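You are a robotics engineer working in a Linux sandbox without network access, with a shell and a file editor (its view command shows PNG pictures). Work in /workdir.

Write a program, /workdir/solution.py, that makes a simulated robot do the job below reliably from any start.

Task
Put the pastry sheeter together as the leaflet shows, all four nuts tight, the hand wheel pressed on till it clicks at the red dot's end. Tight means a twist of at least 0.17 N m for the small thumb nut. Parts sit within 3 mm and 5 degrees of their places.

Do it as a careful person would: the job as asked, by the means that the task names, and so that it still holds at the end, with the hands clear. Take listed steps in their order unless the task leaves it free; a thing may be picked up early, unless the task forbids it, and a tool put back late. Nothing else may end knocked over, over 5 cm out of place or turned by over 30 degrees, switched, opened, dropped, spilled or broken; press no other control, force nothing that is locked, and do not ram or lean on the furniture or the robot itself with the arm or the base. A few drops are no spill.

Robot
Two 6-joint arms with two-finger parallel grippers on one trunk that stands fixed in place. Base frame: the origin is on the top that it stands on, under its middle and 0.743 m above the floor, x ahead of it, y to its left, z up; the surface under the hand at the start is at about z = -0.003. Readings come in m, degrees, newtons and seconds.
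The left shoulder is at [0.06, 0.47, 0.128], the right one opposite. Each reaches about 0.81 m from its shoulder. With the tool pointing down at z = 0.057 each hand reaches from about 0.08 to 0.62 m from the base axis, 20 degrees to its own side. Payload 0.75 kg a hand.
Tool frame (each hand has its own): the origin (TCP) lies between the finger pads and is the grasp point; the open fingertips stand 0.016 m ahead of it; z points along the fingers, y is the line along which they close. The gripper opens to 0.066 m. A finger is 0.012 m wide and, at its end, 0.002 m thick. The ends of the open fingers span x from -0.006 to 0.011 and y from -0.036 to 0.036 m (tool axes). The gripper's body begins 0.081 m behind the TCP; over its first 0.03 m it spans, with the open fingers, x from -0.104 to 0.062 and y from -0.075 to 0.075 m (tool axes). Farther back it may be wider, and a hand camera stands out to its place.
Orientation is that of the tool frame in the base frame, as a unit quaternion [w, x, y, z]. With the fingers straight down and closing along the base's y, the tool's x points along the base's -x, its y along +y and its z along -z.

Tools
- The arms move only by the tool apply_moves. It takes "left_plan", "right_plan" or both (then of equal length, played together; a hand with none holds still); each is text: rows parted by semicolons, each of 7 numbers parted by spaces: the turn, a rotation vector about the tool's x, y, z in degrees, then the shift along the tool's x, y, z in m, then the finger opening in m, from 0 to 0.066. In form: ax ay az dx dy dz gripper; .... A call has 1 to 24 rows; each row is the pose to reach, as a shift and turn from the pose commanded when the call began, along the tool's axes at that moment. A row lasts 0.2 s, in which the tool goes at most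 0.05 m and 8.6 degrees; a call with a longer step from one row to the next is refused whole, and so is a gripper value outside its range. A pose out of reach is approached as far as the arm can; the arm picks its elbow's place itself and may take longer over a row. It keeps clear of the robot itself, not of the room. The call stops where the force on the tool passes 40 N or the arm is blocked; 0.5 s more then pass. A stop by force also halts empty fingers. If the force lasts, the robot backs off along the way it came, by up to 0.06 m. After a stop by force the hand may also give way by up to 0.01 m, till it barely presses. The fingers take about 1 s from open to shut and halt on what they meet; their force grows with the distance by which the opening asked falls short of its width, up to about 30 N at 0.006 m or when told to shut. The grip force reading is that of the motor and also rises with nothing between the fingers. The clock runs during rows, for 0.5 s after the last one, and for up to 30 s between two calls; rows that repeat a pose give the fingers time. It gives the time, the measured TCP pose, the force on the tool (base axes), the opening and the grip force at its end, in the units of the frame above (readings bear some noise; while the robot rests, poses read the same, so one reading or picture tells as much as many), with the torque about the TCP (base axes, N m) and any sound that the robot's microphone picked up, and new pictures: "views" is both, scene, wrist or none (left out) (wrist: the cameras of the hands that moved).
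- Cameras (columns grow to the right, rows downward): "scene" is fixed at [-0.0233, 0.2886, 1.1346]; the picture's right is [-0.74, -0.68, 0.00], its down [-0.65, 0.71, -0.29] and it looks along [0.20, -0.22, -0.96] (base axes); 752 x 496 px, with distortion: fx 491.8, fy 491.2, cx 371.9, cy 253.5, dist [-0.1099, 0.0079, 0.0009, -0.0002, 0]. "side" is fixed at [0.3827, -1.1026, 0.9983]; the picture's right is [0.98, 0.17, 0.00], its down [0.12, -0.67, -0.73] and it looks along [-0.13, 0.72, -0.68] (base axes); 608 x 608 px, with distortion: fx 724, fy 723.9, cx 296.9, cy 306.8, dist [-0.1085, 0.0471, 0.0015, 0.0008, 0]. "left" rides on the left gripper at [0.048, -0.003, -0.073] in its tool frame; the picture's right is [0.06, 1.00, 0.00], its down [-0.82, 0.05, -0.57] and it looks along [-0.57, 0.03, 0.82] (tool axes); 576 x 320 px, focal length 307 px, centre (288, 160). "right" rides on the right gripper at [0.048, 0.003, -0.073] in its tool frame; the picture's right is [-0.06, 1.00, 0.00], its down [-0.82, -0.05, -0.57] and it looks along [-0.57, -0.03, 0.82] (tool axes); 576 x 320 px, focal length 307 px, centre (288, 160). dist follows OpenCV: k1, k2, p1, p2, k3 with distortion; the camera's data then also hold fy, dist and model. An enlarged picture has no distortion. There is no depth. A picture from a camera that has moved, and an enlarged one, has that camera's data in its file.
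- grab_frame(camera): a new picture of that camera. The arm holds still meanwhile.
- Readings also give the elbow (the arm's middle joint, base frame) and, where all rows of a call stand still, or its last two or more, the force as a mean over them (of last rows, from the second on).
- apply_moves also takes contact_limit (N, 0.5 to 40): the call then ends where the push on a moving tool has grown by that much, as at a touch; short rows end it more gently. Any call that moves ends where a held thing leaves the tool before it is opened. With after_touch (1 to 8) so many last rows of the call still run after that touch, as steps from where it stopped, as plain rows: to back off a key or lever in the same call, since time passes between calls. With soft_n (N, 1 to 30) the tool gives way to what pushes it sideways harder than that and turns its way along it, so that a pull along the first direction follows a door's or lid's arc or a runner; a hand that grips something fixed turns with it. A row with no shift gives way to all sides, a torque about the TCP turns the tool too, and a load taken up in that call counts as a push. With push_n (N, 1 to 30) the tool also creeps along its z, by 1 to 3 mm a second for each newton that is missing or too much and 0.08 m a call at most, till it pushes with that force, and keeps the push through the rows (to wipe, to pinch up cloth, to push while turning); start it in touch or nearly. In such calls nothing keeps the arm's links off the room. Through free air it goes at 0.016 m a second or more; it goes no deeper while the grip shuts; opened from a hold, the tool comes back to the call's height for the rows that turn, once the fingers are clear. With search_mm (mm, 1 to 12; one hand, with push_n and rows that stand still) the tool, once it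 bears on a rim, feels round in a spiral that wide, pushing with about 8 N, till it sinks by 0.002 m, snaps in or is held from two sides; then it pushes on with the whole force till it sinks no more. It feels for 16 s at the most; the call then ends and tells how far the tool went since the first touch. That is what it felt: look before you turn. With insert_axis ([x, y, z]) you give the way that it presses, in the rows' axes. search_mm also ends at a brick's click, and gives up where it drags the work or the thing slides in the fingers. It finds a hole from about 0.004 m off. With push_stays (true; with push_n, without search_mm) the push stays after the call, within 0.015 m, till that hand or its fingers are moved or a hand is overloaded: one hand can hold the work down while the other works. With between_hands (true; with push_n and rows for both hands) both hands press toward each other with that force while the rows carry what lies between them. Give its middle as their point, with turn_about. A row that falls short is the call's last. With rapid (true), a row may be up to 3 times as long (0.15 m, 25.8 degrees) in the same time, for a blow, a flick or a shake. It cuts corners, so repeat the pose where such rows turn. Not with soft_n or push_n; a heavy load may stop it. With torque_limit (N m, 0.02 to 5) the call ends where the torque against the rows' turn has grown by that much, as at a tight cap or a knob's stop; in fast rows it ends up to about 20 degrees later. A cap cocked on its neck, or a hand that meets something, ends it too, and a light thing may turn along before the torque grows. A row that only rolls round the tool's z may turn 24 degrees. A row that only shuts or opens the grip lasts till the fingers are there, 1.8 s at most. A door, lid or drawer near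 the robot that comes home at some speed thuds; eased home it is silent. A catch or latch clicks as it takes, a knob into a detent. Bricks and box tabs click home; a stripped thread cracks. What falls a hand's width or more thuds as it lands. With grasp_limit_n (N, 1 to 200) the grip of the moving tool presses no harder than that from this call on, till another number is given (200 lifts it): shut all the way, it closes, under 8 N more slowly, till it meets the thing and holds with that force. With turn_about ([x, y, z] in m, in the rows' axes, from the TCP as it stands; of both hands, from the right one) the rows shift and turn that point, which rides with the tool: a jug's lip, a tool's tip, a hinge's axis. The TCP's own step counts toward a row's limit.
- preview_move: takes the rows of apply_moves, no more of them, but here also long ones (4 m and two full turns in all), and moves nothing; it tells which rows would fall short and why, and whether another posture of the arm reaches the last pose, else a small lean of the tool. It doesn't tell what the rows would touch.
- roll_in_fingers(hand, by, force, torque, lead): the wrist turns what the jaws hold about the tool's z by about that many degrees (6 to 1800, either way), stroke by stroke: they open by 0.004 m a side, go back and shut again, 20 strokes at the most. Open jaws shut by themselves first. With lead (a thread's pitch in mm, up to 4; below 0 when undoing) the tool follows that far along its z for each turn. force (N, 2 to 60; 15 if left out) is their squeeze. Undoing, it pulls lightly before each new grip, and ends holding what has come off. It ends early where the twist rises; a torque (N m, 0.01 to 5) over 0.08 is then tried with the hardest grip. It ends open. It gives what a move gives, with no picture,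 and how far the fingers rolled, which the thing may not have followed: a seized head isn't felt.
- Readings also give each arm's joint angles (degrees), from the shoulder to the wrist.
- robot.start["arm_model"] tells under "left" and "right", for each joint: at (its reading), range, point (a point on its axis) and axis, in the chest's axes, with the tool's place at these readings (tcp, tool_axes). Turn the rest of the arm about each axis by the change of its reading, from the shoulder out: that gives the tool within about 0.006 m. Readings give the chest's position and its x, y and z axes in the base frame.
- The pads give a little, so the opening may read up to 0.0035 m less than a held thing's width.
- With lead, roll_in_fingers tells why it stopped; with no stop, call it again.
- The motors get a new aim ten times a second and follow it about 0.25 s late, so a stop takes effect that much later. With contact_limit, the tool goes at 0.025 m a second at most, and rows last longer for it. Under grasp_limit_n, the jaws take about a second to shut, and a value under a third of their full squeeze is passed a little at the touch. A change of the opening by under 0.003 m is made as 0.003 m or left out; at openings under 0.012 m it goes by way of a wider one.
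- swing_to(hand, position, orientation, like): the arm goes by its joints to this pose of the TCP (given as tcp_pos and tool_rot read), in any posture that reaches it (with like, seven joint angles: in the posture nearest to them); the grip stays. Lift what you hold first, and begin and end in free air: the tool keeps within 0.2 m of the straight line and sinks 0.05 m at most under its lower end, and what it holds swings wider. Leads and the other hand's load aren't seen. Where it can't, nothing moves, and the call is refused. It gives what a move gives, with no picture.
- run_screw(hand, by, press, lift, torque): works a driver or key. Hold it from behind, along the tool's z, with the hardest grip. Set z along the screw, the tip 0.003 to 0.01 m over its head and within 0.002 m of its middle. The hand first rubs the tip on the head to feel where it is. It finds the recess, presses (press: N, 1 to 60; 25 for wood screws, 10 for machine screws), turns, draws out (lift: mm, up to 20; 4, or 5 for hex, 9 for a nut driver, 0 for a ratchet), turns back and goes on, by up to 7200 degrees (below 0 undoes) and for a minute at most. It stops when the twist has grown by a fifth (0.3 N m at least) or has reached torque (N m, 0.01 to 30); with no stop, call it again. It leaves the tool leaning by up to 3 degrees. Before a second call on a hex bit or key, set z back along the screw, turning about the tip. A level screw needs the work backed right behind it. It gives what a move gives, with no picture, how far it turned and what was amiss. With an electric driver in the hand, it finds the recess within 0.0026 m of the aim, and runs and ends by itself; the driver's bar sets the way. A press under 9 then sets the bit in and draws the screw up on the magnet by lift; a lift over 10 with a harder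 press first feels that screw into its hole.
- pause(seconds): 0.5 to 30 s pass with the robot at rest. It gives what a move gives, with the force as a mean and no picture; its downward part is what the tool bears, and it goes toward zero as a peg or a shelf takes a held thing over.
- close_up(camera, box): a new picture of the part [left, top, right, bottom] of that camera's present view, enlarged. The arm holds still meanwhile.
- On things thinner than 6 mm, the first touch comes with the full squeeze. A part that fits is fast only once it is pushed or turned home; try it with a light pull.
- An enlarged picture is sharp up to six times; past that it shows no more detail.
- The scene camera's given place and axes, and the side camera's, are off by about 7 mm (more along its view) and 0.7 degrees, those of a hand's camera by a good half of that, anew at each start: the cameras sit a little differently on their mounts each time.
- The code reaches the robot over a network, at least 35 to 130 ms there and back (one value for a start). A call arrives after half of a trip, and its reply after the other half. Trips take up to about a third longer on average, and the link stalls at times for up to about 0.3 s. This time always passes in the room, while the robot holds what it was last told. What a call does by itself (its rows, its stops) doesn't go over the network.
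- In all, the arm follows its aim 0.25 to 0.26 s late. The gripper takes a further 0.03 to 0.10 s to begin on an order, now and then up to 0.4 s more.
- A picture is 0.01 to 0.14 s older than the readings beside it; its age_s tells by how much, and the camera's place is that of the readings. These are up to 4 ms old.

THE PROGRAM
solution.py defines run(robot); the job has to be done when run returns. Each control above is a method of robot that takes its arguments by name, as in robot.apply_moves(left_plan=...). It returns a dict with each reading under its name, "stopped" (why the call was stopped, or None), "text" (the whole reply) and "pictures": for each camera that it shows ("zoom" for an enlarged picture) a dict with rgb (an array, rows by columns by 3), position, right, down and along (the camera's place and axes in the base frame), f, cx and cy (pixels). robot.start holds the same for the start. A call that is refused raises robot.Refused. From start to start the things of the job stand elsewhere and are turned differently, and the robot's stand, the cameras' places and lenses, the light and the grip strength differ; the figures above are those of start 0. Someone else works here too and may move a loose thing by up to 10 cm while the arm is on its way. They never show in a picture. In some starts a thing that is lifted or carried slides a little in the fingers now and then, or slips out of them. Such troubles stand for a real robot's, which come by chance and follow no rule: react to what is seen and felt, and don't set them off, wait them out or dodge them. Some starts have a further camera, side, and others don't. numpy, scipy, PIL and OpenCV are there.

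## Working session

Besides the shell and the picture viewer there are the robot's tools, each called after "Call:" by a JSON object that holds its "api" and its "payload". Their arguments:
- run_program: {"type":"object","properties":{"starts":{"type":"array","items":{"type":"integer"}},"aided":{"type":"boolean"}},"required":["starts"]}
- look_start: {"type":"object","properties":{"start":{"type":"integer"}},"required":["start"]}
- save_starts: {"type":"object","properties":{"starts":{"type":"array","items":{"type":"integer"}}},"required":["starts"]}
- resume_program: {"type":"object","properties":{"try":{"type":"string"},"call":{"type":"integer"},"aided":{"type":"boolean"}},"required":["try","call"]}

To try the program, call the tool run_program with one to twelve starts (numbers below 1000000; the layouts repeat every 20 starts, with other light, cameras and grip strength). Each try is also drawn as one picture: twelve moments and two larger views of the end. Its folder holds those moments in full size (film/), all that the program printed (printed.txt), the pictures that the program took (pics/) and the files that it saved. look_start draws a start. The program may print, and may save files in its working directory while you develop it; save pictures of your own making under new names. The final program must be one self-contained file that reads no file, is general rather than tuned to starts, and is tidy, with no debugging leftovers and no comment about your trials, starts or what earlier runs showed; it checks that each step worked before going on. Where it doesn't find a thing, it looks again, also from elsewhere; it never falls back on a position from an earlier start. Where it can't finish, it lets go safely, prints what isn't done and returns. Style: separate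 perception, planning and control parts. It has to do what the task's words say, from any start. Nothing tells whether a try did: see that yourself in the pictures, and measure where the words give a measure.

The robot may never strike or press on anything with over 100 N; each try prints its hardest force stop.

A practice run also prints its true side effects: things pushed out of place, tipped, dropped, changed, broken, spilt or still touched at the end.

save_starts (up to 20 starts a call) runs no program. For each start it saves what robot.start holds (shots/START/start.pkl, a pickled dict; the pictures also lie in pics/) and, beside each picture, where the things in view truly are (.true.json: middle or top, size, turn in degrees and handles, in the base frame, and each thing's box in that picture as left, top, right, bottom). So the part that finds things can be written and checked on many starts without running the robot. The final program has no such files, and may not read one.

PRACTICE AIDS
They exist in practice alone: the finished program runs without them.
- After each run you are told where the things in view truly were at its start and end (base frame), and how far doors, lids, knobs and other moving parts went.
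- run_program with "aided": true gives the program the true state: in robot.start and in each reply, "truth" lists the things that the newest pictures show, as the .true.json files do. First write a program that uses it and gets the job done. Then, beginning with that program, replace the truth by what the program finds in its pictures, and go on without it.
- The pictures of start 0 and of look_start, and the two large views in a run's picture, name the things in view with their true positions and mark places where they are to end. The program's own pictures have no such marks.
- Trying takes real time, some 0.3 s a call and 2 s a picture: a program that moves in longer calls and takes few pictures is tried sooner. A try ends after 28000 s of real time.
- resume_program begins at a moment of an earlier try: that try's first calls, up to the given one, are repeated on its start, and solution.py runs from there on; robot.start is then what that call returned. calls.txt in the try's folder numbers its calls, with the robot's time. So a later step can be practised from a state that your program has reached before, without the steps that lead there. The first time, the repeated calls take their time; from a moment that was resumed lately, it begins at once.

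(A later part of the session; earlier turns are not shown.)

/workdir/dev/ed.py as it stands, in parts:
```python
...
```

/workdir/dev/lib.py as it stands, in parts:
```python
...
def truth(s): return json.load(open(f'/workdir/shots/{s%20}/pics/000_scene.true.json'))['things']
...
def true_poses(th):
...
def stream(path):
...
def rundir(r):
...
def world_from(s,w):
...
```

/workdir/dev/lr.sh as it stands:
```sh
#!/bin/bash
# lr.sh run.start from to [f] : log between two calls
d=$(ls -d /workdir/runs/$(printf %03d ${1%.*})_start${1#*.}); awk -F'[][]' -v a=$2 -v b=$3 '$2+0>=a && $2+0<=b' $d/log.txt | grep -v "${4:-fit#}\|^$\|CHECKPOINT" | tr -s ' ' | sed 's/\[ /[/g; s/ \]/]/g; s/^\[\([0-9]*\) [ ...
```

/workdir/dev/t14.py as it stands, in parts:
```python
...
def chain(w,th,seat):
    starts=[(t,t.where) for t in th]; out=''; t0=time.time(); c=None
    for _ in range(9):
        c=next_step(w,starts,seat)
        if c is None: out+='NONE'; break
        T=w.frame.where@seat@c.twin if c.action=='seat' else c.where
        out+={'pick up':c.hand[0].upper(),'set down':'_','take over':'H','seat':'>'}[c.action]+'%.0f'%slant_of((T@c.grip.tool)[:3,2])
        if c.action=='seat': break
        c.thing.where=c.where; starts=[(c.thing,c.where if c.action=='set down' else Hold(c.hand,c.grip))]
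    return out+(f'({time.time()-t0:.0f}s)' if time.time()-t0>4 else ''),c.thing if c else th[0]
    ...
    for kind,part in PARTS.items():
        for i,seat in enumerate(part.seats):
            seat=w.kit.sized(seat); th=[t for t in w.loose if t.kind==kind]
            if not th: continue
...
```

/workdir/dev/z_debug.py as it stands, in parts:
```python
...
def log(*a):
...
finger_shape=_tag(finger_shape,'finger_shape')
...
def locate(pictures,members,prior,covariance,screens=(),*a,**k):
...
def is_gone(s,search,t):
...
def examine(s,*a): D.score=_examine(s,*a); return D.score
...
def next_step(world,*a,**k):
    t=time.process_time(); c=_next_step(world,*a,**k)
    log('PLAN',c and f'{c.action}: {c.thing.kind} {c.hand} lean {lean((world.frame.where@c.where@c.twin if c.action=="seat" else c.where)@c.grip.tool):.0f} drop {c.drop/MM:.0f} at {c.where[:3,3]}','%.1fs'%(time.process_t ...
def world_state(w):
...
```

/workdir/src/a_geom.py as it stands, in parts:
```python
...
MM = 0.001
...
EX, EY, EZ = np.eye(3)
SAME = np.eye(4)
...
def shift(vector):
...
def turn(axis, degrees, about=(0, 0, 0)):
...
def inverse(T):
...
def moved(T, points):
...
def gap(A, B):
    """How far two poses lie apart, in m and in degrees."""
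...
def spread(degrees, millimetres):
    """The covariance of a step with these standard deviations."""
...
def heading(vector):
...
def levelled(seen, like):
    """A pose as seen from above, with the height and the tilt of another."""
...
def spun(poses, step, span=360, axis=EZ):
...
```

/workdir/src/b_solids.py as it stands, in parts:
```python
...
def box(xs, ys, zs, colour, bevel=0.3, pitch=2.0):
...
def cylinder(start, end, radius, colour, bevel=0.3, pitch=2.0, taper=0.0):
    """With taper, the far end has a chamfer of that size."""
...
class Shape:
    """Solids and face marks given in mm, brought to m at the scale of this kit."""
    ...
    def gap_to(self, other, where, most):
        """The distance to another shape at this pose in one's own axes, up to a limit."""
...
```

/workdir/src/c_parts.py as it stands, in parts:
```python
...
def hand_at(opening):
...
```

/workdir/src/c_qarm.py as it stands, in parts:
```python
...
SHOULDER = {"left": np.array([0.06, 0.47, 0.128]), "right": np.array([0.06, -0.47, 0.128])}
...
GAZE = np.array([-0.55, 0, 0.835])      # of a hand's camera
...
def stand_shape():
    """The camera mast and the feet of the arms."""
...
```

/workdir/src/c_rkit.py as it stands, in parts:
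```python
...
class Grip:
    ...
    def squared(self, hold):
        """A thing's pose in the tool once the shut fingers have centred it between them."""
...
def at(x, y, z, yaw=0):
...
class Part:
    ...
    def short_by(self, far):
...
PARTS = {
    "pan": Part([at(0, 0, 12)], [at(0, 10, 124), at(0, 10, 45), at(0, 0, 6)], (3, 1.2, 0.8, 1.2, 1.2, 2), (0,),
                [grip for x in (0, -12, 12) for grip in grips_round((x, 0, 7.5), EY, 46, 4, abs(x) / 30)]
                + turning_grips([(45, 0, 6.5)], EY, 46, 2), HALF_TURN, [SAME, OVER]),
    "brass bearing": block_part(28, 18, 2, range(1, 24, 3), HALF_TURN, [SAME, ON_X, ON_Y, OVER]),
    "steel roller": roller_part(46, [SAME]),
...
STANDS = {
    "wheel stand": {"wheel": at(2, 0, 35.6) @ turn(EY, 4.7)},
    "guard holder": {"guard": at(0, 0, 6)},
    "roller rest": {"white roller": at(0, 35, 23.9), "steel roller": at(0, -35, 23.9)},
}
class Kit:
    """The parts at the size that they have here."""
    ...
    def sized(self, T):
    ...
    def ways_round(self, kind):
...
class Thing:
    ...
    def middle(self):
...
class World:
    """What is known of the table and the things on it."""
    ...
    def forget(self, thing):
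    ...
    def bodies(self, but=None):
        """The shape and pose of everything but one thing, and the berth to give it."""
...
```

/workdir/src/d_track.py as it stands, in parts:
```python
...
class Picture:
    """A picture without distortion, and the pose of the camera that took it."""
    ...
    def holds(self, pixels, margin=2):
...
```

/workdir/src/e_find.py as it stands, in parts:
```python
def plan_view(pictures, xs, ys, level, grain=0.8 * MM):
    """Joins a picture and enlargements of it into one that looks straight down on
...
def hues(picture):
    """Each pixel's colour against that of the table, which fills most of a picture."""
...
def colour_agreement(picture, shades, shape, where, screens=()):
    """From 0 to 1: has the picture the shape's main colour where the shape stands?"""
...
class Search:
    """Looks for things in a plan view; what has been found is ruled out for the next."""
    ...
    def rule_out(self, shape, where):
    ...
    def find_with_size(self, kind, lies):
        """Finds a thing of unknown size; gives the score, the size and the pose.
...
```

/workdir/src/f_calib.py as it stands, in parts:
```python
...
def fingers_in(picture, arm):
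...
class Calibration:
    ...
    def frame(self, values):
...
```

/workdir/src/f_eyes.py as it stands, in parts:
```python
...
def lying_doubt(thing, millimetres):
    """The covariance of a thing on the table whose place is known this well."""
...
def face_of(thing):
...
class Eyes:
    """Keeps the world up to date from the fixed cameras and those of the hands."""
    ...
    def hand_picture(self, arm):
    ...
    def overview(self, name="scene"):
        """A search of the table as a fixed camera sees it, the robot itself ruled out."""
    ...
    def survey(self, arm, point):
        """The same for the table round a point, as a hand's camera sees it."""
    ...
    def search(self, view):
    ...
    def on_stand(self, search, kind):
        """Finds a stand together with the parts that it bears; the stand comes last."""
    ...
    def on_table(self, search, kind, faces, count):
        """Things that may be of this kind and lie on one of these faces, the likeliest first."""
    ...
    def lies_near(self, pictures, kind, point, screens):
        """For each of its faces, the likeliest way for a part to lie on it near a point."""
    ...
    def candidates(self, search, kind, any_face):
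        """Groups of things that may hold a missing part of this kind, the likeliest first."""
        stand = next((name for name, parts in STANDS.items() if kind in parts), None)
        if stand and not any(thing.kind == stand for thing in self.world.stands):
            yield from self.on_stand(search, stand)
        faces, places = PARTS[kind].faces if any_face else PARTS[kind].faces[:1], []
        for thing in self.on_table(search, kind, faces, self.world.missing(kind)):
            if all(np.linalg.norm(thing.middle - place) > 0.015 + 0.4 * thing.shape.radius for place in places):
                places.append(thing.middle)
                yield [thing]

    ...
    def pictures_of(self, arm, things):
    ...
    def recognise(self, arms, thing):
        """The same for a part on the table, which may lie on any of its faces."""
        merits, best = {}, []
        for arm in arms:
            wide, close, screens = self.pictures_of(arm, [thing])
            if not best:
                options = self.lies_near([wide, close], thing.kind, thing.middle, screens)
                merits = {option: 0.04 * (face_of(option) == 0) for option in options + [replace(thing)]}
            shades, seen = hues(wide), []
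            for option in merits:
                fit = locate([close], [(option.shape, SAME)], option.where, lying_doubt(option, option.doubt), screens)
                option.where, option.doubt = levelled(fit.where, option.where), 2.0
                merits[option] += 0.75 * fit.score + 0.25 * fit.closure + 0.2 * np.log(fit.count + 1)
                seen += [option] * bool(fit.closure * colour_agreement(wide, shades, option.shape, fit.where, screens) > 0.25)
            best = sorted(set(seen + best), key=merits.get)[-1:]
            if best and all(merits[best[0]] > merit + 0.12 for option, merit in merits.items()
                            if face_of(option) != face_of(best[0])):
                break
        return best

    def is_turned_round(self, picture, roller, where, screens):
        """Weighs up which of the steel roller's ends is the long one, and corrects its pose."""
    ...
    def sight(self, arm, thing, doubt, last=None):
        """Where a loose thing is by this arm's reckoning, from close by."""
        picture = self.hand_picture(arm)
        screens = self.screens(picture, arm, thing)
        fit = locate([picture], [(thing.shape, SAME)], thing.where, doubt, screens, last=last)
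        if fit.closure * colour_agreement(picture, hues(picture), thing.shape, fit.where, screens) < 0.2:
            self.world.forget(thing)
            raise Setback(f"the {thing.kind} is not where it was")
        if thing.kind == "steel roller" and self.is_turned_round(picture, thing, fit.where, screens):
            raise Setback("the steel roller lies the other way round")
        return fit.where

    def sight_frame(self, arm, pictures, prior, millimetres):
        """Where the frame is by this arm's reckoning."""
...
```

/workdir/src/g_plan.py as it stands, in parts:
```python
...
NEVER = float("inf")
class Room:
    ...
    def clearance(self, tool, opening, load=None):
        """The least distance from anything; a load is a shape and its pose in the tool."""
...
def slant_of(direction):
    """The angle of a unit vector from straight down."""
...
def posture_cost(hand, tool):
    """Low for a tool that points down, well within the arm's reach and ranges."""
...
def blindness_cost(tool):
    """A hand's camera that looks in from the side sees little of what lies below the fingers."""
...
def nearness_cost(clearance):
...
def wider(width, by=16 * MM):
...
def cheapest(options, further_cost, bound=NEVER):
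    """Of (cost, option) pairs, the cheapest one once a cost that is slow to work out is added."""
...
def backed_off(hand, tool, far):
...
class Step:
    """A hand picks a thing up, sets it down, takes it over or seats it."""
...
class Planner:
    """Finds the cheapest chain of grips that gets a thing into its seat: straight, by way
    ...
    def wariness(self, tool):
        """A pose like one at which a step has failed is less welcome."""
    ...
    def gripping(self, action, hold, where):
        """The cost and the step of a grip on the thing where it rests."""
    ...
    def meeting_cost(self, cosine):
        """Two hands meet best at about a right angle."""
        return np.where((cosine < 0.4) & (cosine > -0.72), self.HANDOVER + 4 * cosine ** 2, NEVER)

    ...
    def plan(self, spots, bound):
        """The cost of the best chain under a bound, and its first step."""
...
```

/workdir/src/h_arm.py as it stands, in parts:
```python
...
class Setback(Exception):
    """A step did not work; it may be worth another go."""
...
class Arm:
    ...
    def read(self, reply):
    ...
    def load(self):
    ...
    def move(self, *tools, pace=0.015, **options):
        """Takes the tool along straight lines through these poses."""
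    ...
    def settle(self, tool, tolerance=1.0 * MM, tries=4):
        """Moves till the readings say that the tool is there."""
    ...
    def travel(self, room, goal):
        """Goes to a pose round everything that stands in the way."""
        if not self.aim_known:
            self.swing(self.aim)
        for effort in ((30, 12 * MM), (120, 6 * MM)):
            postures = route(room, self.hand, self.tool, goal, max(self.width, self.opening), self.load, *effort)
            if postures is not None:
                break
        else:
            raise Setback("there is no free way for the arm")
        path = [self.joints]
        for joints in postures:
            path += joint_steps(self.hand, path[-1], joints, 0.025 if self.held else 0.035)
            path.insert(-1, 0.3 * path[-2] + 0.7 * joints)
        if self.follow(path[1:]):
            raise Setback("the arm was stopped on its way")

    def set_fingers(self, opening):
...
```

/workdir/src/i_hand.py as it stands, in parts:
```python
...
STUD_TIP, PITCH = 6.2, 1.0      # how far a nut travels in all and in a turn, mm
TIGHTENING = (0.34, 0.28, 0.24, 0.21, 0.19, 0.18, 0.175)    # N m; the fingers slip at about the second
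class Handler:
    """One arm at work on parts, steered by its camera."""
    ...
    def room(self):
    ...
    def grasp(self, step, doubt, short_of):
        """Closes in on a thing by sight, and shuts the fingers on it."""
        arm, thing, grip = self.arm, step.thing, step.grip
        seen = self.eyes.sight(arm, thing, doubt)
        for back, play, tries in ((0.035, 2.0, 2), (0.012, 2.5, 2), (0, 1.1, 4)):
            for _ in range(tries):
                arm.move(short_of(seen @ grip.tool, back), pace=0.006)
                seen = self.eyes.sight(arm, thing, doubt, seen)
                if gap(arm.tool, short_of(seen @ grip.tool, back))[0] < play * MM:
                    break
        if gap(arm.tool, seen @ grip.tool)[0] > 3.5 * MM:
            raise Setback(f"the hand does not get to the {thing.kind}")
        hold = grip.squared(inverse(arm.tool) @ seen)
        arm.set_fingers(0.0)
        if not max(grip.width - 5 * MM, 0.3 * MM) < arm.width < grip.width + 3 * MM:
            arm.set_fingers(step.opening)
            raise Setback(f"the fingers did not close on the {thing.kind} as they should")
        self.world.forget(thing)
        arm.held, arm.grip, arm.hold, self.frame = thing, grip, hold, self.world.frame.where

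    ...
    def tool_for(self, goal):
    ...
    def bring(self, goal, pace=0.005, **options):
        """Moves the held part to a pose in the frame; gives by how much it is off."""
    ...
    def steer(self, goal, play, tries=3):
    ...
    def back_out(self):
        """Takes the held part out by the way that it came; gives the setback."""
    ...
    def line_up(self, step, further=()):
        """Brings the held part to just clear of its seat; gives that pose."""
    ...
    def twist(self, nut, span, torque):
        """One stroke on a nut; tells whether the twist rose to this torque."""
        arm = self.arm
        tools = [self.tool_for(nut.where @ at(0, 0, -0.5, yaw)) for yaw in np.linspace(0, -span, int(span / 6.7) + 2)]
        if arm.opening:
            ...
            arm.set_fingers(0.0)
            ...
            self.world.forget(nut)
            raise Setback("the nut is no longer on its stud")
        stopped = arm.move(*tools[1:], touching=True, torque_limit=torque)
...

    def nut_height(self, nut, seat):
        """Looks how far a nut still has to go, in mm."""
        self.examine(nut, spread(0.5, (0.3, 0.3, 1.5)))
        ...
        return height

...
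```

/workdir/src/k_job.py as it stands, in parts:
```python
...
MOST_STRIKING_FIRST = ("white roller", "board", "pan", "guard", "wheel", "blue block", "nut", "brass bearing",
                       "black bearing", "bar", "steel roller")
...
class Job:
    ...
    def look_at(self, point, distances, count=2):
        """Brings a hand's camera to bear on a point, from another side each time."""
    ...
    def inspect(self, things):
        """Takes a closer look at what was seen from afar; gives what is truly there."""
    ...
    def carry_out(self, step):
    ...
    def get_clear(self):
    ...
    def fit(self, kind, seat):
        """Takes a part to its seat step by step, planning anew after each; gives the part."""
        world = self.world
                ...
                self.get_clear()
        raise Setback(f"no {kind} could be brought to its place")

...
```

View /workdir/dev/m.png

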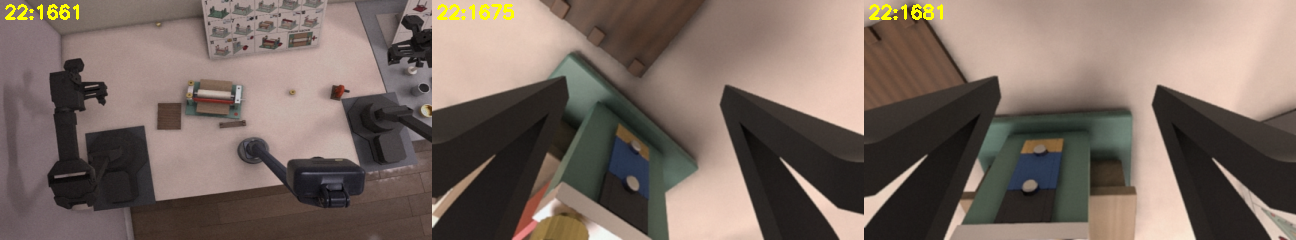

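```bash
cd /workdir && grep "IDENT \(board\|brass\)\|GONE" runs/042_start27/log.txt | cut -c1-80 | awk -F'[][]' '$2+0<480 || $2+0>600' | head -20; dev/lr.sh 42.27 990 999; cat > dev/t28.py <<'E'
exec(open('dev/lib.py').read())
def world_at(run,label):
    st=next(s for s in stream(rundir(run)+'/states.pkl') if s[1].split()[0]==label)[2]; return world_from(st['world'],World())
if __name__=='__main__' and sys.argv[0].endswith('t28.py'):
    w=world_at(*sys.argv[1:3])
    for t in [w.frame,w.leaflet]+w.loose+w.stands: print(t.kind,(t.middle*1e3).round(),round(heading(t.where[:3,0])),end='; ')
E
python3 dev/t28.py 42.27 10; python3 - <<'E'
import cv2
im=cv2.imread('/workdir/runs/042_start27/pics/000_scene.png'); cv2.imwrite('/workdir/dev/m.png',im)
E
```

```text
[91 161s]  IDENT board [466. 518.] face 0 [466. 520.] T[ 3.6 -5.4 -0.1  1. ]
[98 176s]  IDENT board [413.   9.] NO
[127 226s]  IDENT brass bearing [ 387. -450.] face 0 [ 389. -449.] T[-2.4  1.5 -
[134 239s]  IDENT brass bearing [567. 236.] NO
[170 318s]  IDENT board [ 213. -502.] NO
[178 341s]  IDENT board [406. -46.] NO
[185 357s]  IDENT board [153. 172.] NO
[191 373s]  IDENT brass bearing [566. 225.] face 2 [565. 228.] T[ 680.1 -150.6  
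[213 430s]  IDENT board [189.  -9.] NO
[222 450s]  IDENT board [417.  56.] NO
[228 461s]  IDENT board [377. -26.] face 2 [420.  35.] T[-182.7  181.4  -32.1  -
[239 466s]  GONE board
[245 500s]  IDENT board [ 213. -502.] face 0 [ 200. -467.] T[-691.6  383.5   -0.
992 SEATED board [-.4 .2 -0 -0 -.4 .2] s=.74 fast=0 T[-.7 -1 -.1 0]
993 PLAN None .9s
993 SETBACK no board could be brought to its place
995 END ['1 x board not fitted', '1 x guard not fitted', '2 x bar not fitted', '4 x nut not fitted', '1 x wheel not fitted']
frame [296.  13.  54.] -92; leaflet [574. -99. 118.] -2; guard [151.  45.  13.] -120; wheel [ 245. -256.   18.] -113; nut [ 379. -244.   -3.] 1; nut [ 424. -205.   -3.] 0; nut [ 486. -420.   -3.] 0; nut [ 413. -307.   -3.] 0; bar [ 276. -454.   -6.] 165; bar [ 323. -161.   -6.] 111; board [ 200. -467.   14.] 91; roller rest [214. 285.  -5.] -67; guard holder [151.  45.  -2.] -120; wheel stand [ 246. -248.   -2.] -113; 
```

View /workdir/dev/m.png

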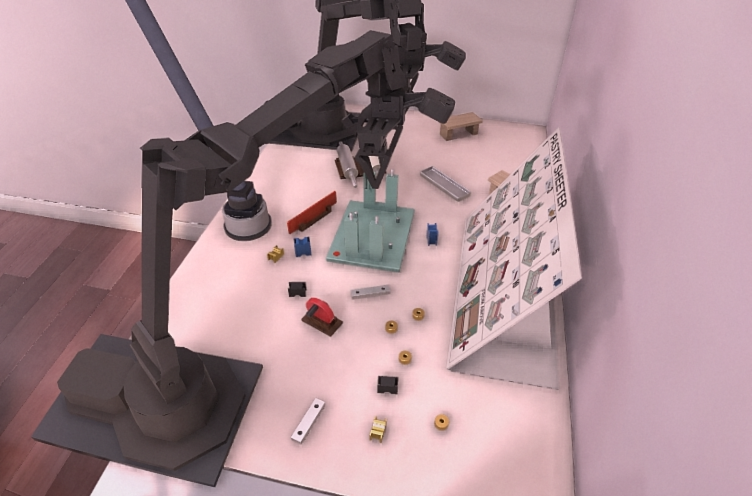

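```bash
cd /workdir && sed -n '1,/^class Search/p' src/e_find.py | grep -v "^$" | sed -n '/^def hues/,$p' | head -50; grep -n -A14 "^COLOURS\|^HUES\|^TINTS" src/*.py | cut -d- -f3- | head -20; cat > dev/t29.py <<'E'
import re,glob,collections,pickle,sys,numpy as np,json
TN={'pan':'flour pan','blue block':'blue gap block','steel roller':'steel drive roller','white roller':'white upper roller','bar':'clamp bar','board':'feed board','guard':'finger guard','nut':'small thumb nut','wheel':'hand wheel'}
R=collections.defaultdict(lambda:([],[]))
for d in sorted(sum((glob.glob(f'runs/{int(a):03d}*') for a in sys.argv[1:]),[])):
    s=int(d.split('start')[1]); th=json.load(open(f'shots/{s%20}/pics/000_scene.true.json'))['things']; fits=[]
    for l in open(d+'/log.txt'):
        if 'CHECKPOINT' in l: break
        m=re.search(r'fit#(\d+) (.+) s=([\d.]+)/([\d.]+)',l)
        if m: fits.append((m[2],float(m[3]),float(m[4])))
        m=re.search(r'IDENT ([a-z ]+) \[([^\]]+)\] (NO|face \d+ \[([^\]]+)\])',l)
        if m:
            p=np.array((m[4] or m[2]).split(),float)/1e3; f=max([x for x in fits if x[0]==m[1]],key=lambda x:x[2],default=None); fits=[]
            true=any(t['name']==TN.get(m[1],m[1]) and np.linalg.norm(t['centre'][:2]-p)<.03 for t in th) or (m[1] in('nut','wheel') and bool(m[4]))
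            if f: R[m[1]][not true].append(f'{f[1]*100:.0f}/{f[2]*100:.0f}'+('*' if bool(m[4])!=true else ''))
for k,(a,b) in R.items(): print(k,'TRUE',*sorted(a)[:7],'FALSE',*sorted(b)[::-1][:9])
E
python3 dev/t29.py 28 42
```

```text
def hues(picture):
    """Each pixel's colour against that of the table, which fills most of a picture."""
    logs = np.log(picture.rgb + np.float32(10)) @ HUE_AXES
    some = logs[::4, ::4][picture.seen[::4, ::4]]
    return logs - np.median(some[some[:, 0] >= np.quantile(some[:, 0], 0.4)], 0)
def likeness(values, colour):
    usual, stray = COLOURS[colour]
    return np.exp(-0.5 * (((values - usual) / stray) ** 2).sum(-1))
def silhouette(picture, shape, where, colour=None):
    mask = np.zeros(picture.rgb.shape[:2], np.uint8)
    for corners, own in zip(shape.corners, shape.colours):
        corners = moved(where, corners)
        if colour in (None, own) and moved(inverse(picture.camera), corners)[:, 2].min() > 0.01:
            cv2.fillConvexPoly(mask, cv2.convexHull(picture.pixels(corners).astype(np.int32)), 1)
    return mask
def colour_agreement(picture, shades, shape, where, screens=()):
    """From 0 to 1: has the picture the shape's main colour where the shape stands?"""
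    mask = cv2.erode(silhouette(picture, shape, where, shape.colours[0]), None) > 0
    for screen, T, _ in screens:
        mask &= silhouette(picture, screen, T) == 0
    if mask.sum() < 20:
        return 0.0
    return float(likeness(np.median(shades[mask], 0), shape.colours[0]) ** 0.12)
class Search:
src/e_find.py:33:COLOURS = {
    "black": ((-1.1, -0.01, -0.06), (0.35, 0.08, 0.09)),
    "steel": ((-0.05, -0.03, -0.085), (0.35, 0.06, 0.07)),
    "white": ((0.08, 0, -0.05), (0.18, 0.06, 0.07)),
    "wood": ((-0.25, 0.1, 0.13), (0.25, 0.07, 0.1)),
    "brass": ((-0.3, 0.13, 0.42), (0.3, 0.11, 0.17)),
    "green": ((-0.25, -0.28, -0.01), (0.3, 0.11, 0.09)),
    "blue": ((-0.77, -0.3, -0.5), (0.35, 0.22, 0.2)),
    "red": ((-0.7, 0.75, 0.03), (0.35, 0.3, 0.2)),
    "brown": ((-1.0, 0.13, 0.02), (0.35, 0.1, 0.1)),
}


def hues(picture):
    """Each pixel's colour against that of the table, which fills most of a picture."""
white roller TRUE 49/51 57/57 65/63 73/67 FALSE
board TRUE 59/63 61/53 62/55 64/66 71/68 71/77 72/73 FALSE 50/34* 42/32* 34/19 32/23 31/24 24/15 22/13 11/10
pan TRUE 43/38 47/46 48/40 54/57 FALSE
guard TRUE 81/88 82/79 82/84 83/83 FALSE
wheel TRUE 50/63 53/63 63/75 67/83 FALSE
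blue block TRUE 53/44 62/58 66/70 70/67 71/71 71/76 72/73 FALSE
nut TRUE 57/59 59/65 62/66 63/66 65/70 65/72 65/77 FALSE
brass bearing TRUE 59/62 60/57 68/70 69/72 70/75 73/77 77/80 FALSE 30/39* 28/28
black bearing TRUE 67/77 70/78 72/75 73/80 73/82 78/87 82/84 FALSE 51/51 46/57 42/77 4/5 35/25 23/20 23/11 18/12 17/12
bar TRUE 50/28 62/30 72/71 74/71 75/63 77/68 79/81 FALSE
```

```bash
cd /workdir && python3 dev/ed.py <<'E'
@@ c_parts
def finger_solids(opening):
==
def finger_solids(opening, spare=0):
@@ c_parts
((-20.5, 17.2), (5, 24.4), -34),
==
((-20.5 - spare, 17.2 + spare), (5, 24.4), -34),
@@ c_parts
    return Shape(finger_solids(opening) + [box
==
    return Shape(finger_solids(opening, 2.8) + [box
@@ c_rkit
    stroke: list = field(default_factory=list)  # further poses that the hand must bring it to

==

@@ a_geom
dataclass, field, replace
==
dataclass, replace
@@ c_rkit
steady=2, stroke=[at(0, 0, 0, -30), at(0, 0, 0, -60)]),
==
steady=2),
@@ c_rkit
[at(0, 0, 25), at(0, 0, 10)],
==
[at(0, 0, 27), at(0, 0, 12)],
@@ c_rkit
    def missing(self, kind):
==
    def has_room_for(self, thing, error):
        """Whether a thing, seen with this error, can truly be there."""
        back = inverse(thing.where)
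        return all(thing.shape.gap_to(shape, back @ where, 1 * MM) > -error
                   for shape, where, _ in self.bodies() + [(stand_shape(), shift(-6 * MM * EZ), 0)])

    def missing(self, kind):
@@ g_plan
    drop: float = 0.0       # how far short of the seat it is let go
==
    drop: float = 0.0       # how far short of the seat it is let go
    span: float = 0.0       # how far a nut is turned in one stroke
@@ g_plan
        self.way = np.array([world.frame.where @ seat @ self.kit.sized(T) for T in self.part.way + self.part.stroke])
==
        self.way = world.frame.where @ seat @ [self.kit.sized(T) for T in self.part.way]
@def g_plan Planner.carrying_in
    def carrying_in(self, hold, turns):
        """The cost of the postures on the way into the seat, for each of some turns against it."""
        tools = self.way[:, None] @ turns @ hold.grip.tool
        looking_away = tools[..., :3, :3] @ GAZE @ (self.world.frame.where[:3, :3] @ self.part.outward)
        costs = (1.5 * posture_cost(hold.hand, tools) + blindness_cost(tools) + (slant_of(tools[..., :3, 2]) / 45) ** 2
                 + (4 * np.maximum(0, looking_away)) ** 2)
        return costs.max(0) + (0 if hold.grip.seats else NEVER)
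@def g_plan Planner.seating
    def seating(self, hold):
        @functools.lru_cache(maxsize=None)
        def nearness_at(index, far, opening):
            place = self.world.frame.where @ self.seat @ self.part.short_by(far * MM)
            return nearness_cost(self.room.clearance(place @ self.ways_round[index] @ grip.tool, opening))

        def nearness(option):
            index, drop = option
            cost = nearness_at(index, drop, wider(grip.width, 6 * MM)) + self.wariness(step_for(*option).tool(self.world))
            return cost if cost == NEVER else cost + 0.5 * max(
                *(nearness_at(index, far, grip.width) for far in range(length, drop, -4)),
                *(nearness_cost(self.room.clearance(T, grip.width)) for T in self.way @ self.ways_round[index] @ grip.tool))

        def step_for(index, drop):
            return Step("seat", self.thing, hold.hand, grip, self.seat, twin=self.ways_round[index], drop=drop * MM)

        grip, length = hold.grip, round(np.linalg.norm(self.part.way[-1][:3, 3]) / MM)
        cost, option = cheapest([(cost + (drop - self.part.drops[0]) / 12, (index, drop)) for drop in self.part.drops
                                 for index, cost in enumerate(self.carrying_in(hold, self.ways_round))], nearness)
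        return cost, option and step_for(*option)

    def screwing(self, hold):
        """The same for a nut: the longer the strokes that the hand can make, the better."""
        grip, turns = hold.grip, np.array(spun([SAME], -5, -360))
        costs = self.carrying_in(hold, turns)
        for index in np.flatnonzero(costs < NEVER):
            tool = self.world.frame.where @ self.seat @ turns[index] @ grip.tool
            costs[index] += nearness_cost(self.room.clearance(tool, wider(grip.width, 10 * MM))) + 0.5 * self.wariness(tool)
        cost, first, span = min((np.roll(costs, -first)[:span // 5 + 1].max() + 400 / span - 2.75, first, span)
                                for first in range(len(turns)) for span in range(35, 150, 10))
        return cost, Step("seat", self.thing, hold.hand, grip, self.seat, twin=turns[first], span=span)
@def g_plan widest_stroke
@@ g_plan
[self.carrying_in(nodes[index]).min() for index in rows[hand]]
==
[self.carrying_in(nodes[index], self.ways_round).min() for index in rows[hand]]
@@ g_plan
            return self.seating(nodes[a]) if b == 1 else self.gripping("set down", nodes[a], nodes[b])
==
            if b != 1:
                return self.gripping("set down", nodes[a], nodes[b])
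            return self.screwing(nodes[a]) if self.thing.kind == "nut" else self.seating(nodes[a])
@@ g_plan
        """Two hands meet best at about a right angle."""
        return np.where((cosine < 0.4) & (cosine > -0.72), self.HANDOVER + 4 * cosine ** 2, NEVER)
==
        """Two hands meet best at about a right angle, and on a large thing."""
        cost = self.HANDOVER * (1 + (self.thing.shape.radius < 0.03)) + 4 * cosine ** 2
        return np.where((cosine < 0.4) & (cosine > -0.72), cost, NEVER)
@def i_hand Handler.grasp
    def grasp(self, step, sight, short_of):
        """Closes in on a thing by sight, and shuts the fingers on it."""
        arm, thing, grip = self.arm, step.thing, step.grip
        self.rebound, seen = arm.tool, sight(None)
        for back, play, tries in ((0.035, 2.0, 2), (0.012, 2.5, 2), (0, 1.1, 4)):
            for _ in range(tries):
                arm.move(short_of(seen @ grip.tool, back), pace=0.006)
                seen = sight(seen)
                if gap(arm.tool, short_of(seen @ grip.tool, back))[0] < play * MM:
                    break
        if gap(arm.tool, seen @ grip.tool)[0] > 3.5 * MM:
            raise Setback(f"the hand does not get to the {thing.kind}")
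        hold = grip.squared(inverse(arm.tool) @ seen)
        arm.set_fingers(0.0)
        if not max(grip.width - 5 * MM, 0.3 * MM) < arm.width < grip.width + 3 * MM:
            arm.set_fingers(step.opening)
            raise Setback(f"the fingers did not close on the {thing.kind} as they should")
        self.world.forget(thing)
        arm.held, arm.grip, arm.hold = thing, grip, hold
        self.frame, self.rebound = self.world.frame.where, None
@@ i_hand
        self.grasp(step, lying_doubt(thing, 3), functools.partial(backed_off, self.hand))
==
        self.grasp(step, functools.partial(self.eyes.sight, arm, thing), functools.partial(backed_off, self.hand))
@@ i_hand
        self.grasp(step, spread(2, 3), drawn_back)
==
        self.grasp(step, functools.partial(self.eyes.sight_offered, arm, giver), drawn_back)
@def f_eyes Eyes.sight
    def sight(self, arm, thing, last):
        """Where a loose thing is by this arm's reckoning, from close by."""
        picture = self.hand_picture(arm)
        screens = self.screens(picture, arm, thing)
        fit = locate([picture], [(thing.shape, SAME)], thing.where, lying_doubt(thing, 3), screens, last=last)
        if certainty(fit, picture, thing.shape, screens) < 0.22:
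            self.world.forget(thing)
            raise Setback(f"the {thing.kind} is not where it was")
        if thing.kind == "steel roller" and self.is_turned_round(picture, thing, fit.where, screens):
            raise Setback("the steel roller lies the other way round")
        return fit.where

    def sight_offered(self, arm, giver, last):
        """The same for what the other hand holds out, whose fingers may hide most of it."""
        picture, thing = self.hand_picture(arm), giver.held
        members = [(thing.shape, SAME), (finger_shape(round(giver.width / MM)), inverse(giver.hold))]
        fit = locate([picture], members, thing.where, spread(2, 3), fingers_in(picture, arm), last=last)
        if fit.score < 0.2:
            raise Setback(f"the {thing.kind} is not seen in the other hand")
        return fit.where
@after f_eyes face_of
def certainty(fit, picture, shape, screens):
    """From 0 to 1: is the thing that a model has been fitted to truly of that kind?"""
    return (fit.score + fit.closure) / 2 * colour_agreement(picture, hues(picture), shape, fit.where, screens)
@@ f_eyes
            if fit.closure * colour_agreement(wide, hues(wide), first.shape, fit.where, screens) < 0.25:
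==
            if certainty(fit, wide, first.shape, screens) < 0.3:
@def f_eyes Eyes.recognise
    def recognise(self, arms, thing):
        """The same for a part on the table, which may lie on any of its faces."""
        merits, certainties, best = {}, {}, None
        for arm in arms:
            wide, close, screens = self.pictures_of(arm, [thing])
            if not best or certainties[best][0] < 0.2:
                options = self.lies_near([wide, close], thing.kind, thing.middle, screens) + [replace(thing)]
                merits = {option: 0.04 * (face_of(option) == 0) for option in options}
                certainties = {option: [0.2] * bool(best) for option in options}
            for option in merits:
                fit = locate([close], [(option.shape, SAME)], option.where, lying_doubt(option, option.doubt), screens)
                option.where, option.doubt = levelled(fit.where, option.where), 2.0
                sure = certainty(fit, wide, option.shape, screens) * self.world.has_room_for(option, 5 * MM)
                merits[option] += 0.75 * fit.score + 0.25 * fit.closure + 0.2 * np.log(fit.count + 1) - (sure < 0.2)
                certainties[option].append(sure)
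            best = max(merits, key=merits.get)
            if certainties[best][-1] > 0.45 and all(merits[best] > merit + 0.12 for option, merit in merits.items()
                                                    if face_of(option) != face_of(best)):
                break
        return [best] if best and np.mean(certainties[best]) > 0.3 else []
@def f_eyes Eyes.candidates
    def candidates(self, search, kind, any_face, tried):
        """Groups of things that may hold a missing part of this kind, the likeliest first.

        The places that have been tried are left out, and new ones added."""
        world = self.world
        stand = next((name for name, parts in STANDS.items() if kind in parts), None)
        if stand and not any(thing.kind == stand for thing in world.stands):
            yield from self.on_stand(search, stand)
        for thing in self.on_table(search, kind, PARTS[kind].faces[:None if any_face else 1], world.missing(kind)):
            is_new = all(np.linalg.norm(thing.middle - place) > 0.015 + 0.4 * thing.shape.radius for place in tried)
            if is_new and world.has_room_for(thing, 12 * MM):
                tried.append(thing.middle)
                yield [thing]
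@@ e_find
    def share_in_view(self, shape, where):
==
    def share_hidden(self, point):
        """How much of the table round a point could not be searched."""
        offsets = np.array(list(itertools.product(*[np.linspace(-0.1, 0.1, 9)] * 2, [0])))
        pixels = self.view.pixels(point + offsets)
        columns, rows = pixels[self.view.holds(pixels)].astype(int).T
        return 1 - np.count_nonzero(~self.taken[rows, columns]) / len(pixels)

    def share_in_view(self, shape, where):
@def k_job Job.take_stock
    def take_stock(self, search, kind, any_face, tried):
        """Finds the parts of this kind that are not accounted for."""
        world = self.world
        for shape, where, _ in world.bodies():
            search.rule_out(shape, where)
        for things in itertools.islice(self.eyes.candidates(search, kind, any_face, tried), world.missing(kind) + 2):
            for thing in self.inspect(things):
                (world.stands if thing.kind in STANDS else world.loose).append(thing)
            if not world.missing(kind):
                return
@@ k_job
        self.take_stock(search, MOST_STRIKING_FIRST, False)
        for kind in filter(self.world.missing, MOST_STRIKING_FIRST):
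            self.look_for(kind)
==
        for kind in filter(self.world.missing, MOST_STRIKING_FIRST):
            self.take_stock(search, kind, False, [])
        self.look_for(MOST_STRIKING_FIRST)
@def k_job Job.searches
    def searches(self, kinds):
        """Views of the table in which lost parts may be, the likeliest first."""
        world = self.world
        search = self.overview()
        search.rule_out(world.frame.shape, world.frame.where)
        if world.leaflet:
            search.rule_out(world.leaflet.shape, world.leaflet.where)
        for thing in [thing for thing in world.loose + world.stands if self.eyes.is_gone(search, thing)]:
            world.forget(thing)
        yield search
        last = [np.r_[world.last_seen[kind][:2], world.level] for kind in kinds if kind in world.last_seen]
        for point in last:
            for arm in self.look_at(point, (0.26, 0.32)):
                yield self.eyes.survey(arm, point)
        if "side" in self.eyes.corrections:
            yield self.overview("side")
        grid = [np.array((x, y, world.level)) for x in (0.02, 0.28, 0.52) for y in (-0.46, -0.23, 0, 0.23, 0.46)
                if x > 0.1 or abs(y) < 0.3]
        for point in sorted(grid, key=lambda point: sum(2 * np.linalg.norm(point - place) for place in last)
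                            - search.share_hidden(point)):
            for arm in self.look_at(point, (0.28, 0.34), 1):
                yield self.eyes.survey(arm, point)
@def k_job Job.look_for
    def look_for(self, kinds):
        """Searches till these kinds are all there; whatever else is missing is noted on the way."""
        searches, tried = self.searches(kinds), {kind: [] for kind in PARTS}
        while any(map(self.world.missing, kinds)) and (search := next(searches, None)):
            for kind in filter(self.world.missing, MOST_STRIKING_FIRST):
                self.take_stock(search, kind, True, tried[kind])
@@ k_job
        if world.missing(kind):
            self.look_for(kind)
        return next_step(
==
        self.look_for([kind])
        return next_step(
@def k_job Job.fit
    def fit(self, kind, seat):
        """Takes a part to its seat step by step, planning anew after each; gives the part."""
        world, fruitless = self.world, 0
        world.mishaps.clear()
        for _ in range(30):
            step = None
            try:
                step = self.plan(kind, seat)
                if step:
                    self.carry_out(step)
            except Setback as setback:
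                self.recover(step, setback)
                continue
            if step and step.action == "seat":
                return step.thing
            if step is None:
                fruitless += 1
                if fruitless > 2:
                    break
                world.loose = [thing for thing in world.loose if thing.kind != kind]
        raise Setback(f"no {kind} could be brought to its place")
@after k_job Job.get_clear
    def recover(self, step, setback):
        """Takes note of a step that has failed, and gets the hands clear."""
        world = self.world
        if step:
            world.mishaps.append(step.tool(world))
            world.last_seen[step.thing.kind] = self.arms[step.hand].tool[:3, 3]
        if isinstance(setback, Knock):
            world.frame_is_sure = False
        self.get_clear()
@@ k_job
            for seat in part.seats:
                thing = self.fit(kind, self.world.kit.sized(seat))
==
            for seat in farthest_first(self.world, kind):
                thing = self.fit(kind, seat)
@@ k_job
        for kind, part in PARTS.items():
            for seat
==
        for kind in PARTS:
            for seat
@after g_plan parking_step
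def farthest_first(world, kind):
    """The seats of a kind of part; a hand that reaches for the far ones leans over the near ones."""
    return sorted(map(world.kit.sized, PARTS[kind].seats), key=lambda seat: -min(
        np.linalg.norm((world.frame.where @ seat)[:3, 3] - shoulder) for shoulder in SHOULDER.values()))
@after h_arm Setback
class Knock(Setback):
    """An arm has met something on its way."""
@@ h_arm
            raise Setback("the arm was stopped on its way")
==
            raise Knock("the arm was stopped on its way")
@def i_hand Handler.perch
    def perch(self, seat):
        """Sets the nut on the tip of its stud with a little turn; gives its pose there."""
        tip = seat @ self.world.kit.sized(at(0, 0, STUD_TIP))
        for _ in range(5):
            self.arm.move(self.tool_for(tip), pace=0.002, touching=True)
            error = self.bring(tip @ at(0, 0, -1.5, -25), 0.002, touching=True) - (0, 0, 0, 0, 0, 1.5)
            if (np.abs(error) < (4, 4, 180, 1.4, 1.4, 1.0)).all():
                return tip
            if self.bring(tip @ at(0, 0, 7), 0.002, touching=True)[5] < -4.5:
                return tip      # the thread holds it already
            self.steer(self.way[-1], PARTS["nut"].play)
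        raise self.back_out()
@def i_hand Handler.twist
    def stroke(self, nut, span):
        return [self.tool_for(nut.where @ at(0, 0, -0.5, yaw)) for yaw in np.linspace(0, -span, int(span / 6.7) + 2)]

    def nearest(self, tools):
        return int(np.argmin([gap(self.arm.tool, T)[1] for T in tools]))

    def regrip(self, nut, span, look):
        """Turns the open fingers back round a nut, and shuts them on it."""
        arm, tools = self.arm, self.stroke(nut, span)
        arm.move(*tools[self.nearest(tools)::-1])
        for attempt in range(4):
            if look or attempt:
                self.frame = self.eyes.sight_frame(arm, [self.eyes.hand_picture(arm)], self.frame, 1.2).where
            arm.settle(self.stroke(nut, span)[0], 1.8 * MM, 2)
            arm.set_fingers(0.0)
            if arm.width > arm.grip.width - 4 * MM:
                return
            arm.set_fingers(wider(arm.grip.width, 9 * MM))
        self.world.forget(nut)
        raise Setback("the nut is no longer on its stud")

    def twist(self, nut, span, torque):
        """One stroke on a nut; tells whether the twist rose to this torque."""
        arm, tools = self.arm, self.stroke(nut, span)
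        stopped = arm.move(*tools[self.nearest(tools[:-1]) + 1:], touching=True, torque_limit=torque)
        arm.set_fingers(wider(arm.grip.width, 9 * MM))
        return "torque" in (stopped or "")
@def i_hand Handler.nut_height
    def nut_height(self, nut, seat):
        """Looks how far a nut still has to go, in mm."""
        self.examine(nut, spread(0.5, (0.3, 0.3, 1.5)))
        height = max(0, (nut.where - seat)[2, 3] / MM)
        nut.where = seat @ at(0, 0, height)
        return height
@def i_hand Handler.screw_on
    def screw_on(self, step):
        arm, nut, seat, span = self.arm, step.thing, step.where, step.span
        self.line_up(step, [turn(EZ, -span / 2), turn(EZ, -span)])
        nut.where, arm.held = self.perch(seat), None
        self.world.seated.append(nut)
        for count in range(int(2.2 * 360 * STUD_TIP / PITCH / span)):
            stiff = self.twist(nut, span, 0.14)
            nut.where = nut.where @ at(0, 0, -0.9 * PITCH * span / 360 * (not stiff))
            look = stiff or count % int(600 / span) == 0
            is_down = look and self.nut_height(nut, seat) < 1.2 and stiff
            self.regrip(nut, span, look)
            if is_down:
                break
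        for torque in TIGHTENING:
            nut.fast = self.twist(nut, min(span, 60), torque) and self.nut_height(nut, seat) < 1.5
            if nut.fast:
                break
            self.regrip(nut, span, False)
        arm.set_fingers(wider(arm.grip.width, 9 * MM))
        arm.move(backed_off(self.hand, arm.tool, 0.04))
E
sed -i 's/ drop {c.drop\/MM:.0f} at/ drop {c.drop\/MM:.0f} span {c.span:.0f} at/' dev/z_debug.py
sed -i "s/+'%.0f'%slant_of((T@c.grip.tool)\[:3,2\])/+'%.0f'%slant_of((T@c.grip.tool)[:3,2])+(f'\/{c.span}' if c.span and c.span<145 else '')/; s/for i,seat in enumerate(part.seats):/for i,seat in enumerate(farthest_first(w,kind)):/; s/seat=w.kit.sized(seat); th=/th=/" dev/t14.py
(/usr/bin/time -v python3 dev/t14.py 0 2 4 6 8 10 12 14 16 18 > /tmp/a.txt 2>&1 &  python3 dev/t14.py 1 3 5 7 9 11 13 15 17 19 > /tmp/b.txt 2>&1; wait); cat /tmp/a.txt /tmp/b.txt | grep "^[0-9]\|Maximum res\|Error" | sed -E 's/ (pan|bra|ste|blu|whi|bla|boa|gua|bar):[LR][0-9]+(_[0-9]+[LR][0-9]+)?>[0-9]+ / /g; s/ (pan|bra|ste|blu|whi|bla|boa|gua|bar):[LR][0-9]+(_[0-9]+[LR][0-9]+)?>[0-9]+ / /g; s/nut://g'
```

```text
1 ste:L0>0 bla:R8>8 gua:L0>0 R15>15/135 R0>0 R0_0L0>0 R0_0L0>0 whe:R30>0
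3 ste:L17>8 bla:R38>38 gua:L8>8 R30>30/75 R0_0L30>30/95 R15>15/105 R0_0L0>0 whe:R30>15
5 ste:L0>0 bla:R0>0 gua:L0>0 R0>0 R0>0 R0_0L0>0 R0_0L0>0 whe:R36>15
7 ste:L0>0 bla:R0>0 gua:L0>0 R0>0 R0_0L0>0 R0>0 R0_0L0>0 whe:R5>0
9 ste:L0>15 bla:L30>30 gua:R8>8 R22>22/85 R0_0L22>22/85(6s) R8>8 R0>0 whe:R30>45
11 ste:L0>15 bla:R15>15 gua:L15>15 R22>22/95 R8>8 R0>0 R0>0 whe:R36>15
13 ste:L0>15 bla:R23>23 boa:NONE gua:L45H34>23 R23_23L22>22/75(9s) R23_23R23>22/95(5s) R23>23/85 R15>15 whe:R30>60
15 ste:L8>17 bla:R0_0L0>0 gua:R8>8 bar:NONE R0_0L0>0 R22>22/105 R0>0 R0>0 whe:R30H59>15(5s)
17 bra:NONE blu:R0_0L0>0 boa:L0_0L15>15 bar:L8>8 R23>23/95 R15>15/135 R0_0L0>0 R0_0L0>0 whe:R5>0
19 pan:NONE blu:L38>38 bla:R0>0 bar:R15>15 R22>22/85 R15>15/115 R0>0 R0>0 whe:R36>47
```

```bash
cd /workdir && python3 dev/ed.py <<'E'
@@ dev/t14.py
        if c is None: out+='NONE'; break
==
        if c is None: out+='NONE'+str([((t.middle[:2]*1e3).round().tolist(),round(heading(t.where[:3,0]))) for t in th]); break
@@ dev/t14.py
    print(s,' '.join(out),flush=True)
==
    print(s,' '.join(o for o in out if 'f' in a or re.search(r'NONE|H|\(|/|[4-7]\d',o)),flush=True)
import resource; print(resource.getrusage(0).ru_maxrss//1024,'MB')
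E
(python3 dev/t14.py 0 2 4 6 8 10 12 > /tmp/a.txt 2>&1 &  python3 dev/t14.py 13 14 15 16 17 18 19 > /tmp/b.txt 2>&1; wait); cat /tmp/a.txt /tmp/b.txt | sed 's/nut://g'
```

```text
0 whe:R30H59>15(5s)
2 R0_0L0>0(4s)
4 boa:NONE[([354.0, 282.0], -90), ([527.0, 483.0], -31)] whe:R30H59>15
6 R0_0L22>22/115(5s) R0_0L15>15/135 R15>15/95
8 bra:R45_45L38>52(5s) bra:NONE[([190.0, -520.0], -58)] blu:R0_0L45>45(10s) R30>30/85 R15>15/105 R15>15/135
10 boa:NONE[([641.0, 327.0], 79)] NONE[([171.0, -350.0], 163)] NONE[([171.0, -350.0], 163)] NONE[([171.0, -350.0], 163)] NONE[([171.0, -350.0], 163)]
12 boa:R60_60L15>15 boa:NONE[([653.0, 276.0], 166)] R15>15/135 whe:R63>15
127 MB
13 boa:NONE[([615.0, 232.0], -76)] gua:L45H34>23 R23_23L22>22/75(10s) R23_23R23>22/95(5s) R23>23/85 whe:R30>60
14 boa:NONE[([649.0, 183.0], -99), ([576.0, 395.0], -96)] boa:NONE[([576.0, 395.0], -96)] R30>30/95 R0_0L22>23/95(5s) R22>22/95 whe:R5>45
15 bar:NONE[([81.0, -341.0], -67)] R22>22/105 whe:R30H59>15(5s)
16 boa:NONE[([597.0, 371.0], 107)]
17 bra:NONE[([474.0, -163.0], 149), ([575.0, -375.0], -110)] R23>23/95 R15>15/135
18 R22>23/95 R15>15/125 whe:R30H59>15(4s)
19 pan:NONE[([673.0, 363.0], -131)] R22>22/85 R15>15/115 whe:R36>47
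127 MB
```

```bash
cd /workdir && cat > dev/t30.py <<'E'
exec(open('dev/lib.py').read())
out={}
for s in range(20):
    p=Picture(pickle.load(open(f'shots/{s}/start.pkl','rb'))['pictures']['scene'])
    se=Search(plan_view([p],*Eyes.TABLE,-.005),-.005)
    sc,size,where=se.find_with_size("leaflet", spun([turn(EZ, -15)], 1.5, 30)); out[s]=(size,where)
    tp,k=true_poses(truth(s)); kit=Kit(k)
    print(s,round(sc,2),(where[:2,3]*1e3).round(),'max part x',round(max(moved(T,kit.shape(n).points)[:,0].max() for n,T in tp)*1e3),end=' | ')
pickle.dump(out,open('dev/leaflets.pkl','wb'))
print()
out=pickle.load(open('runs/039_start20/prev.pkl','rb'))
parts={'base':[cylinder((0, 0, 0), (0, 0, 30), 56, "black", pitch=8)],'block':[box((-32, 32), (-30, 30), (0, 65), "black", pitch=8)],'pole':[cylinder((0, 0, 20), (-190, 0, 700), 17, "black", pitch=8)],
'plate':[box((-160, 168), (358,582), (-5, 12), "black", pitch=20)],'ring':[cylinder((60, 470, 0), (60, 470, 30), 105, "black", pitch=15)],'col':[cylinder((60, 470, 0), (60, 470, 165), 72, "black", pitch=15)]}
parts={k:Shape(v) for k,v in parts.items()}; ok={k:[] for k in parts}; bad={k:[] for k in parts}
for c,P,t in out:
    m=re.search(r'[Rr]ows? (\d+)',t); i=int(m.group(1))-1 if m else len(P)
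    G=lambda T:{k:round(hand_at(.04).gap_to(v,inverse(T),.08)*1e3) for k,v in parts.items()}
    if i>0:
        for k,g in G(P[i-1]).items(): ok[k].append(g)
    if i<len(P):
        g=G(P[i]); g.pop('plate'); k=min(g,key=g.get); bad[k].append(g[k])
for k in parts: print(k,'ok',sorted(ok[k])[:8],'bad',sorted(bad[k])[::-1][:10])
E
python3 dev/t30.py; grep -n -A8 "def leaflet_solids" src/c_parts.py
```

```text
0 0.35 [477. -67.] max part x 555 | 1 0.36 [ 523. -106.] max part x 656 | 2 0.2 [ 419. -222.] max part x 505 | 3 0.27 [539. -85.] max part x 669 | 4 0.31 [511. -89.] max part x 593 | 5 0.28 [ 446. -208.] max part x 612 | 6 0.21 [485. -94.] max part x 638 | 7 0.35 [516. -67.] max part x 668 | 8 0.28 [ 532. -122.] max part x 630 | 9 0.3 [502. -94.] max part x 603 | 10 0.33 [ 515. -137.] max part x 683 | 11 0.32 [500. -68.] max part x 523 | 12 0.29 [ 508. -154.] max part x 714 | 13 0.34 [ 488. -186.] max part x 660 | 14 0.35 [ 496. -125.] max part x 685 | 15 0.29 [ 469. -152.] max part x 614 | 16 0.36 [ 521. -137.] max part x 641 | 17 0.35 [507. -88.] max part x 706 | 18 0.27 [549. -86.] max part x 614 | 19 0.29 [ 525. -143.] max part x 735 | 
base ok [-8, 0, 1, 3, 3, 4, 5, 5] bad [12, 11, 10, 10, 10, 10, 9, 9, 9, 9]
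block ok [-3, -2, 0, 1, 1, 1, 1, 1] bad [11, 11, 10, 10, 9, 9, 8, 8, 8, 7]
pole ok [-14, -14, -14, -14, -13, -10, -9, -8] bad [23, 22, 21, 16, 15, 15, 15, 14, 12, 12]
plate ok [-6, -3, 0, 9, 12, 14, 14, 15] bad []
ring ok [4, 10, 11, 13, 23, 26, 27, 28] bad [21, 21, 21, 20, 20, 20, 18, 12, 3, 0]
col ok [-14, -12, -11, -7, -3, 14, 14, 15] bad [79, 20, 19, 19, 18, 17, 17, 16, 16, 16]
100:def leaflet_solids():
101-    """The leaflet leans back along x; the lower part of its printed grid serves as marks."""
102-    up, face = np.array([0.53, 0, 0.848]), np.array([-0.848, 0, 0.53])
103-    rules = [line(h * up - 209 * EY, h * up + 209 * EY, face) for h in (8, 90)]
104-    rules += [line(y * EY + 8 * up, y * EY + 90 * up, face) for y in (-209, -84, 42, 126, 209)]
105-    rules += [line(y * EY + 90 * up, y * EY + 178 * up, face) for y in (-209, -126, -42, 42, 126, 209)]
106-    corners = [y * EY + h * up + x * EX for y in (-218, 218) for h, x in ((0, 0), (298, 0), (0, 120))]
107-    return [polyhedron(corners, "white", 0.01, 8)], rules
108-
```

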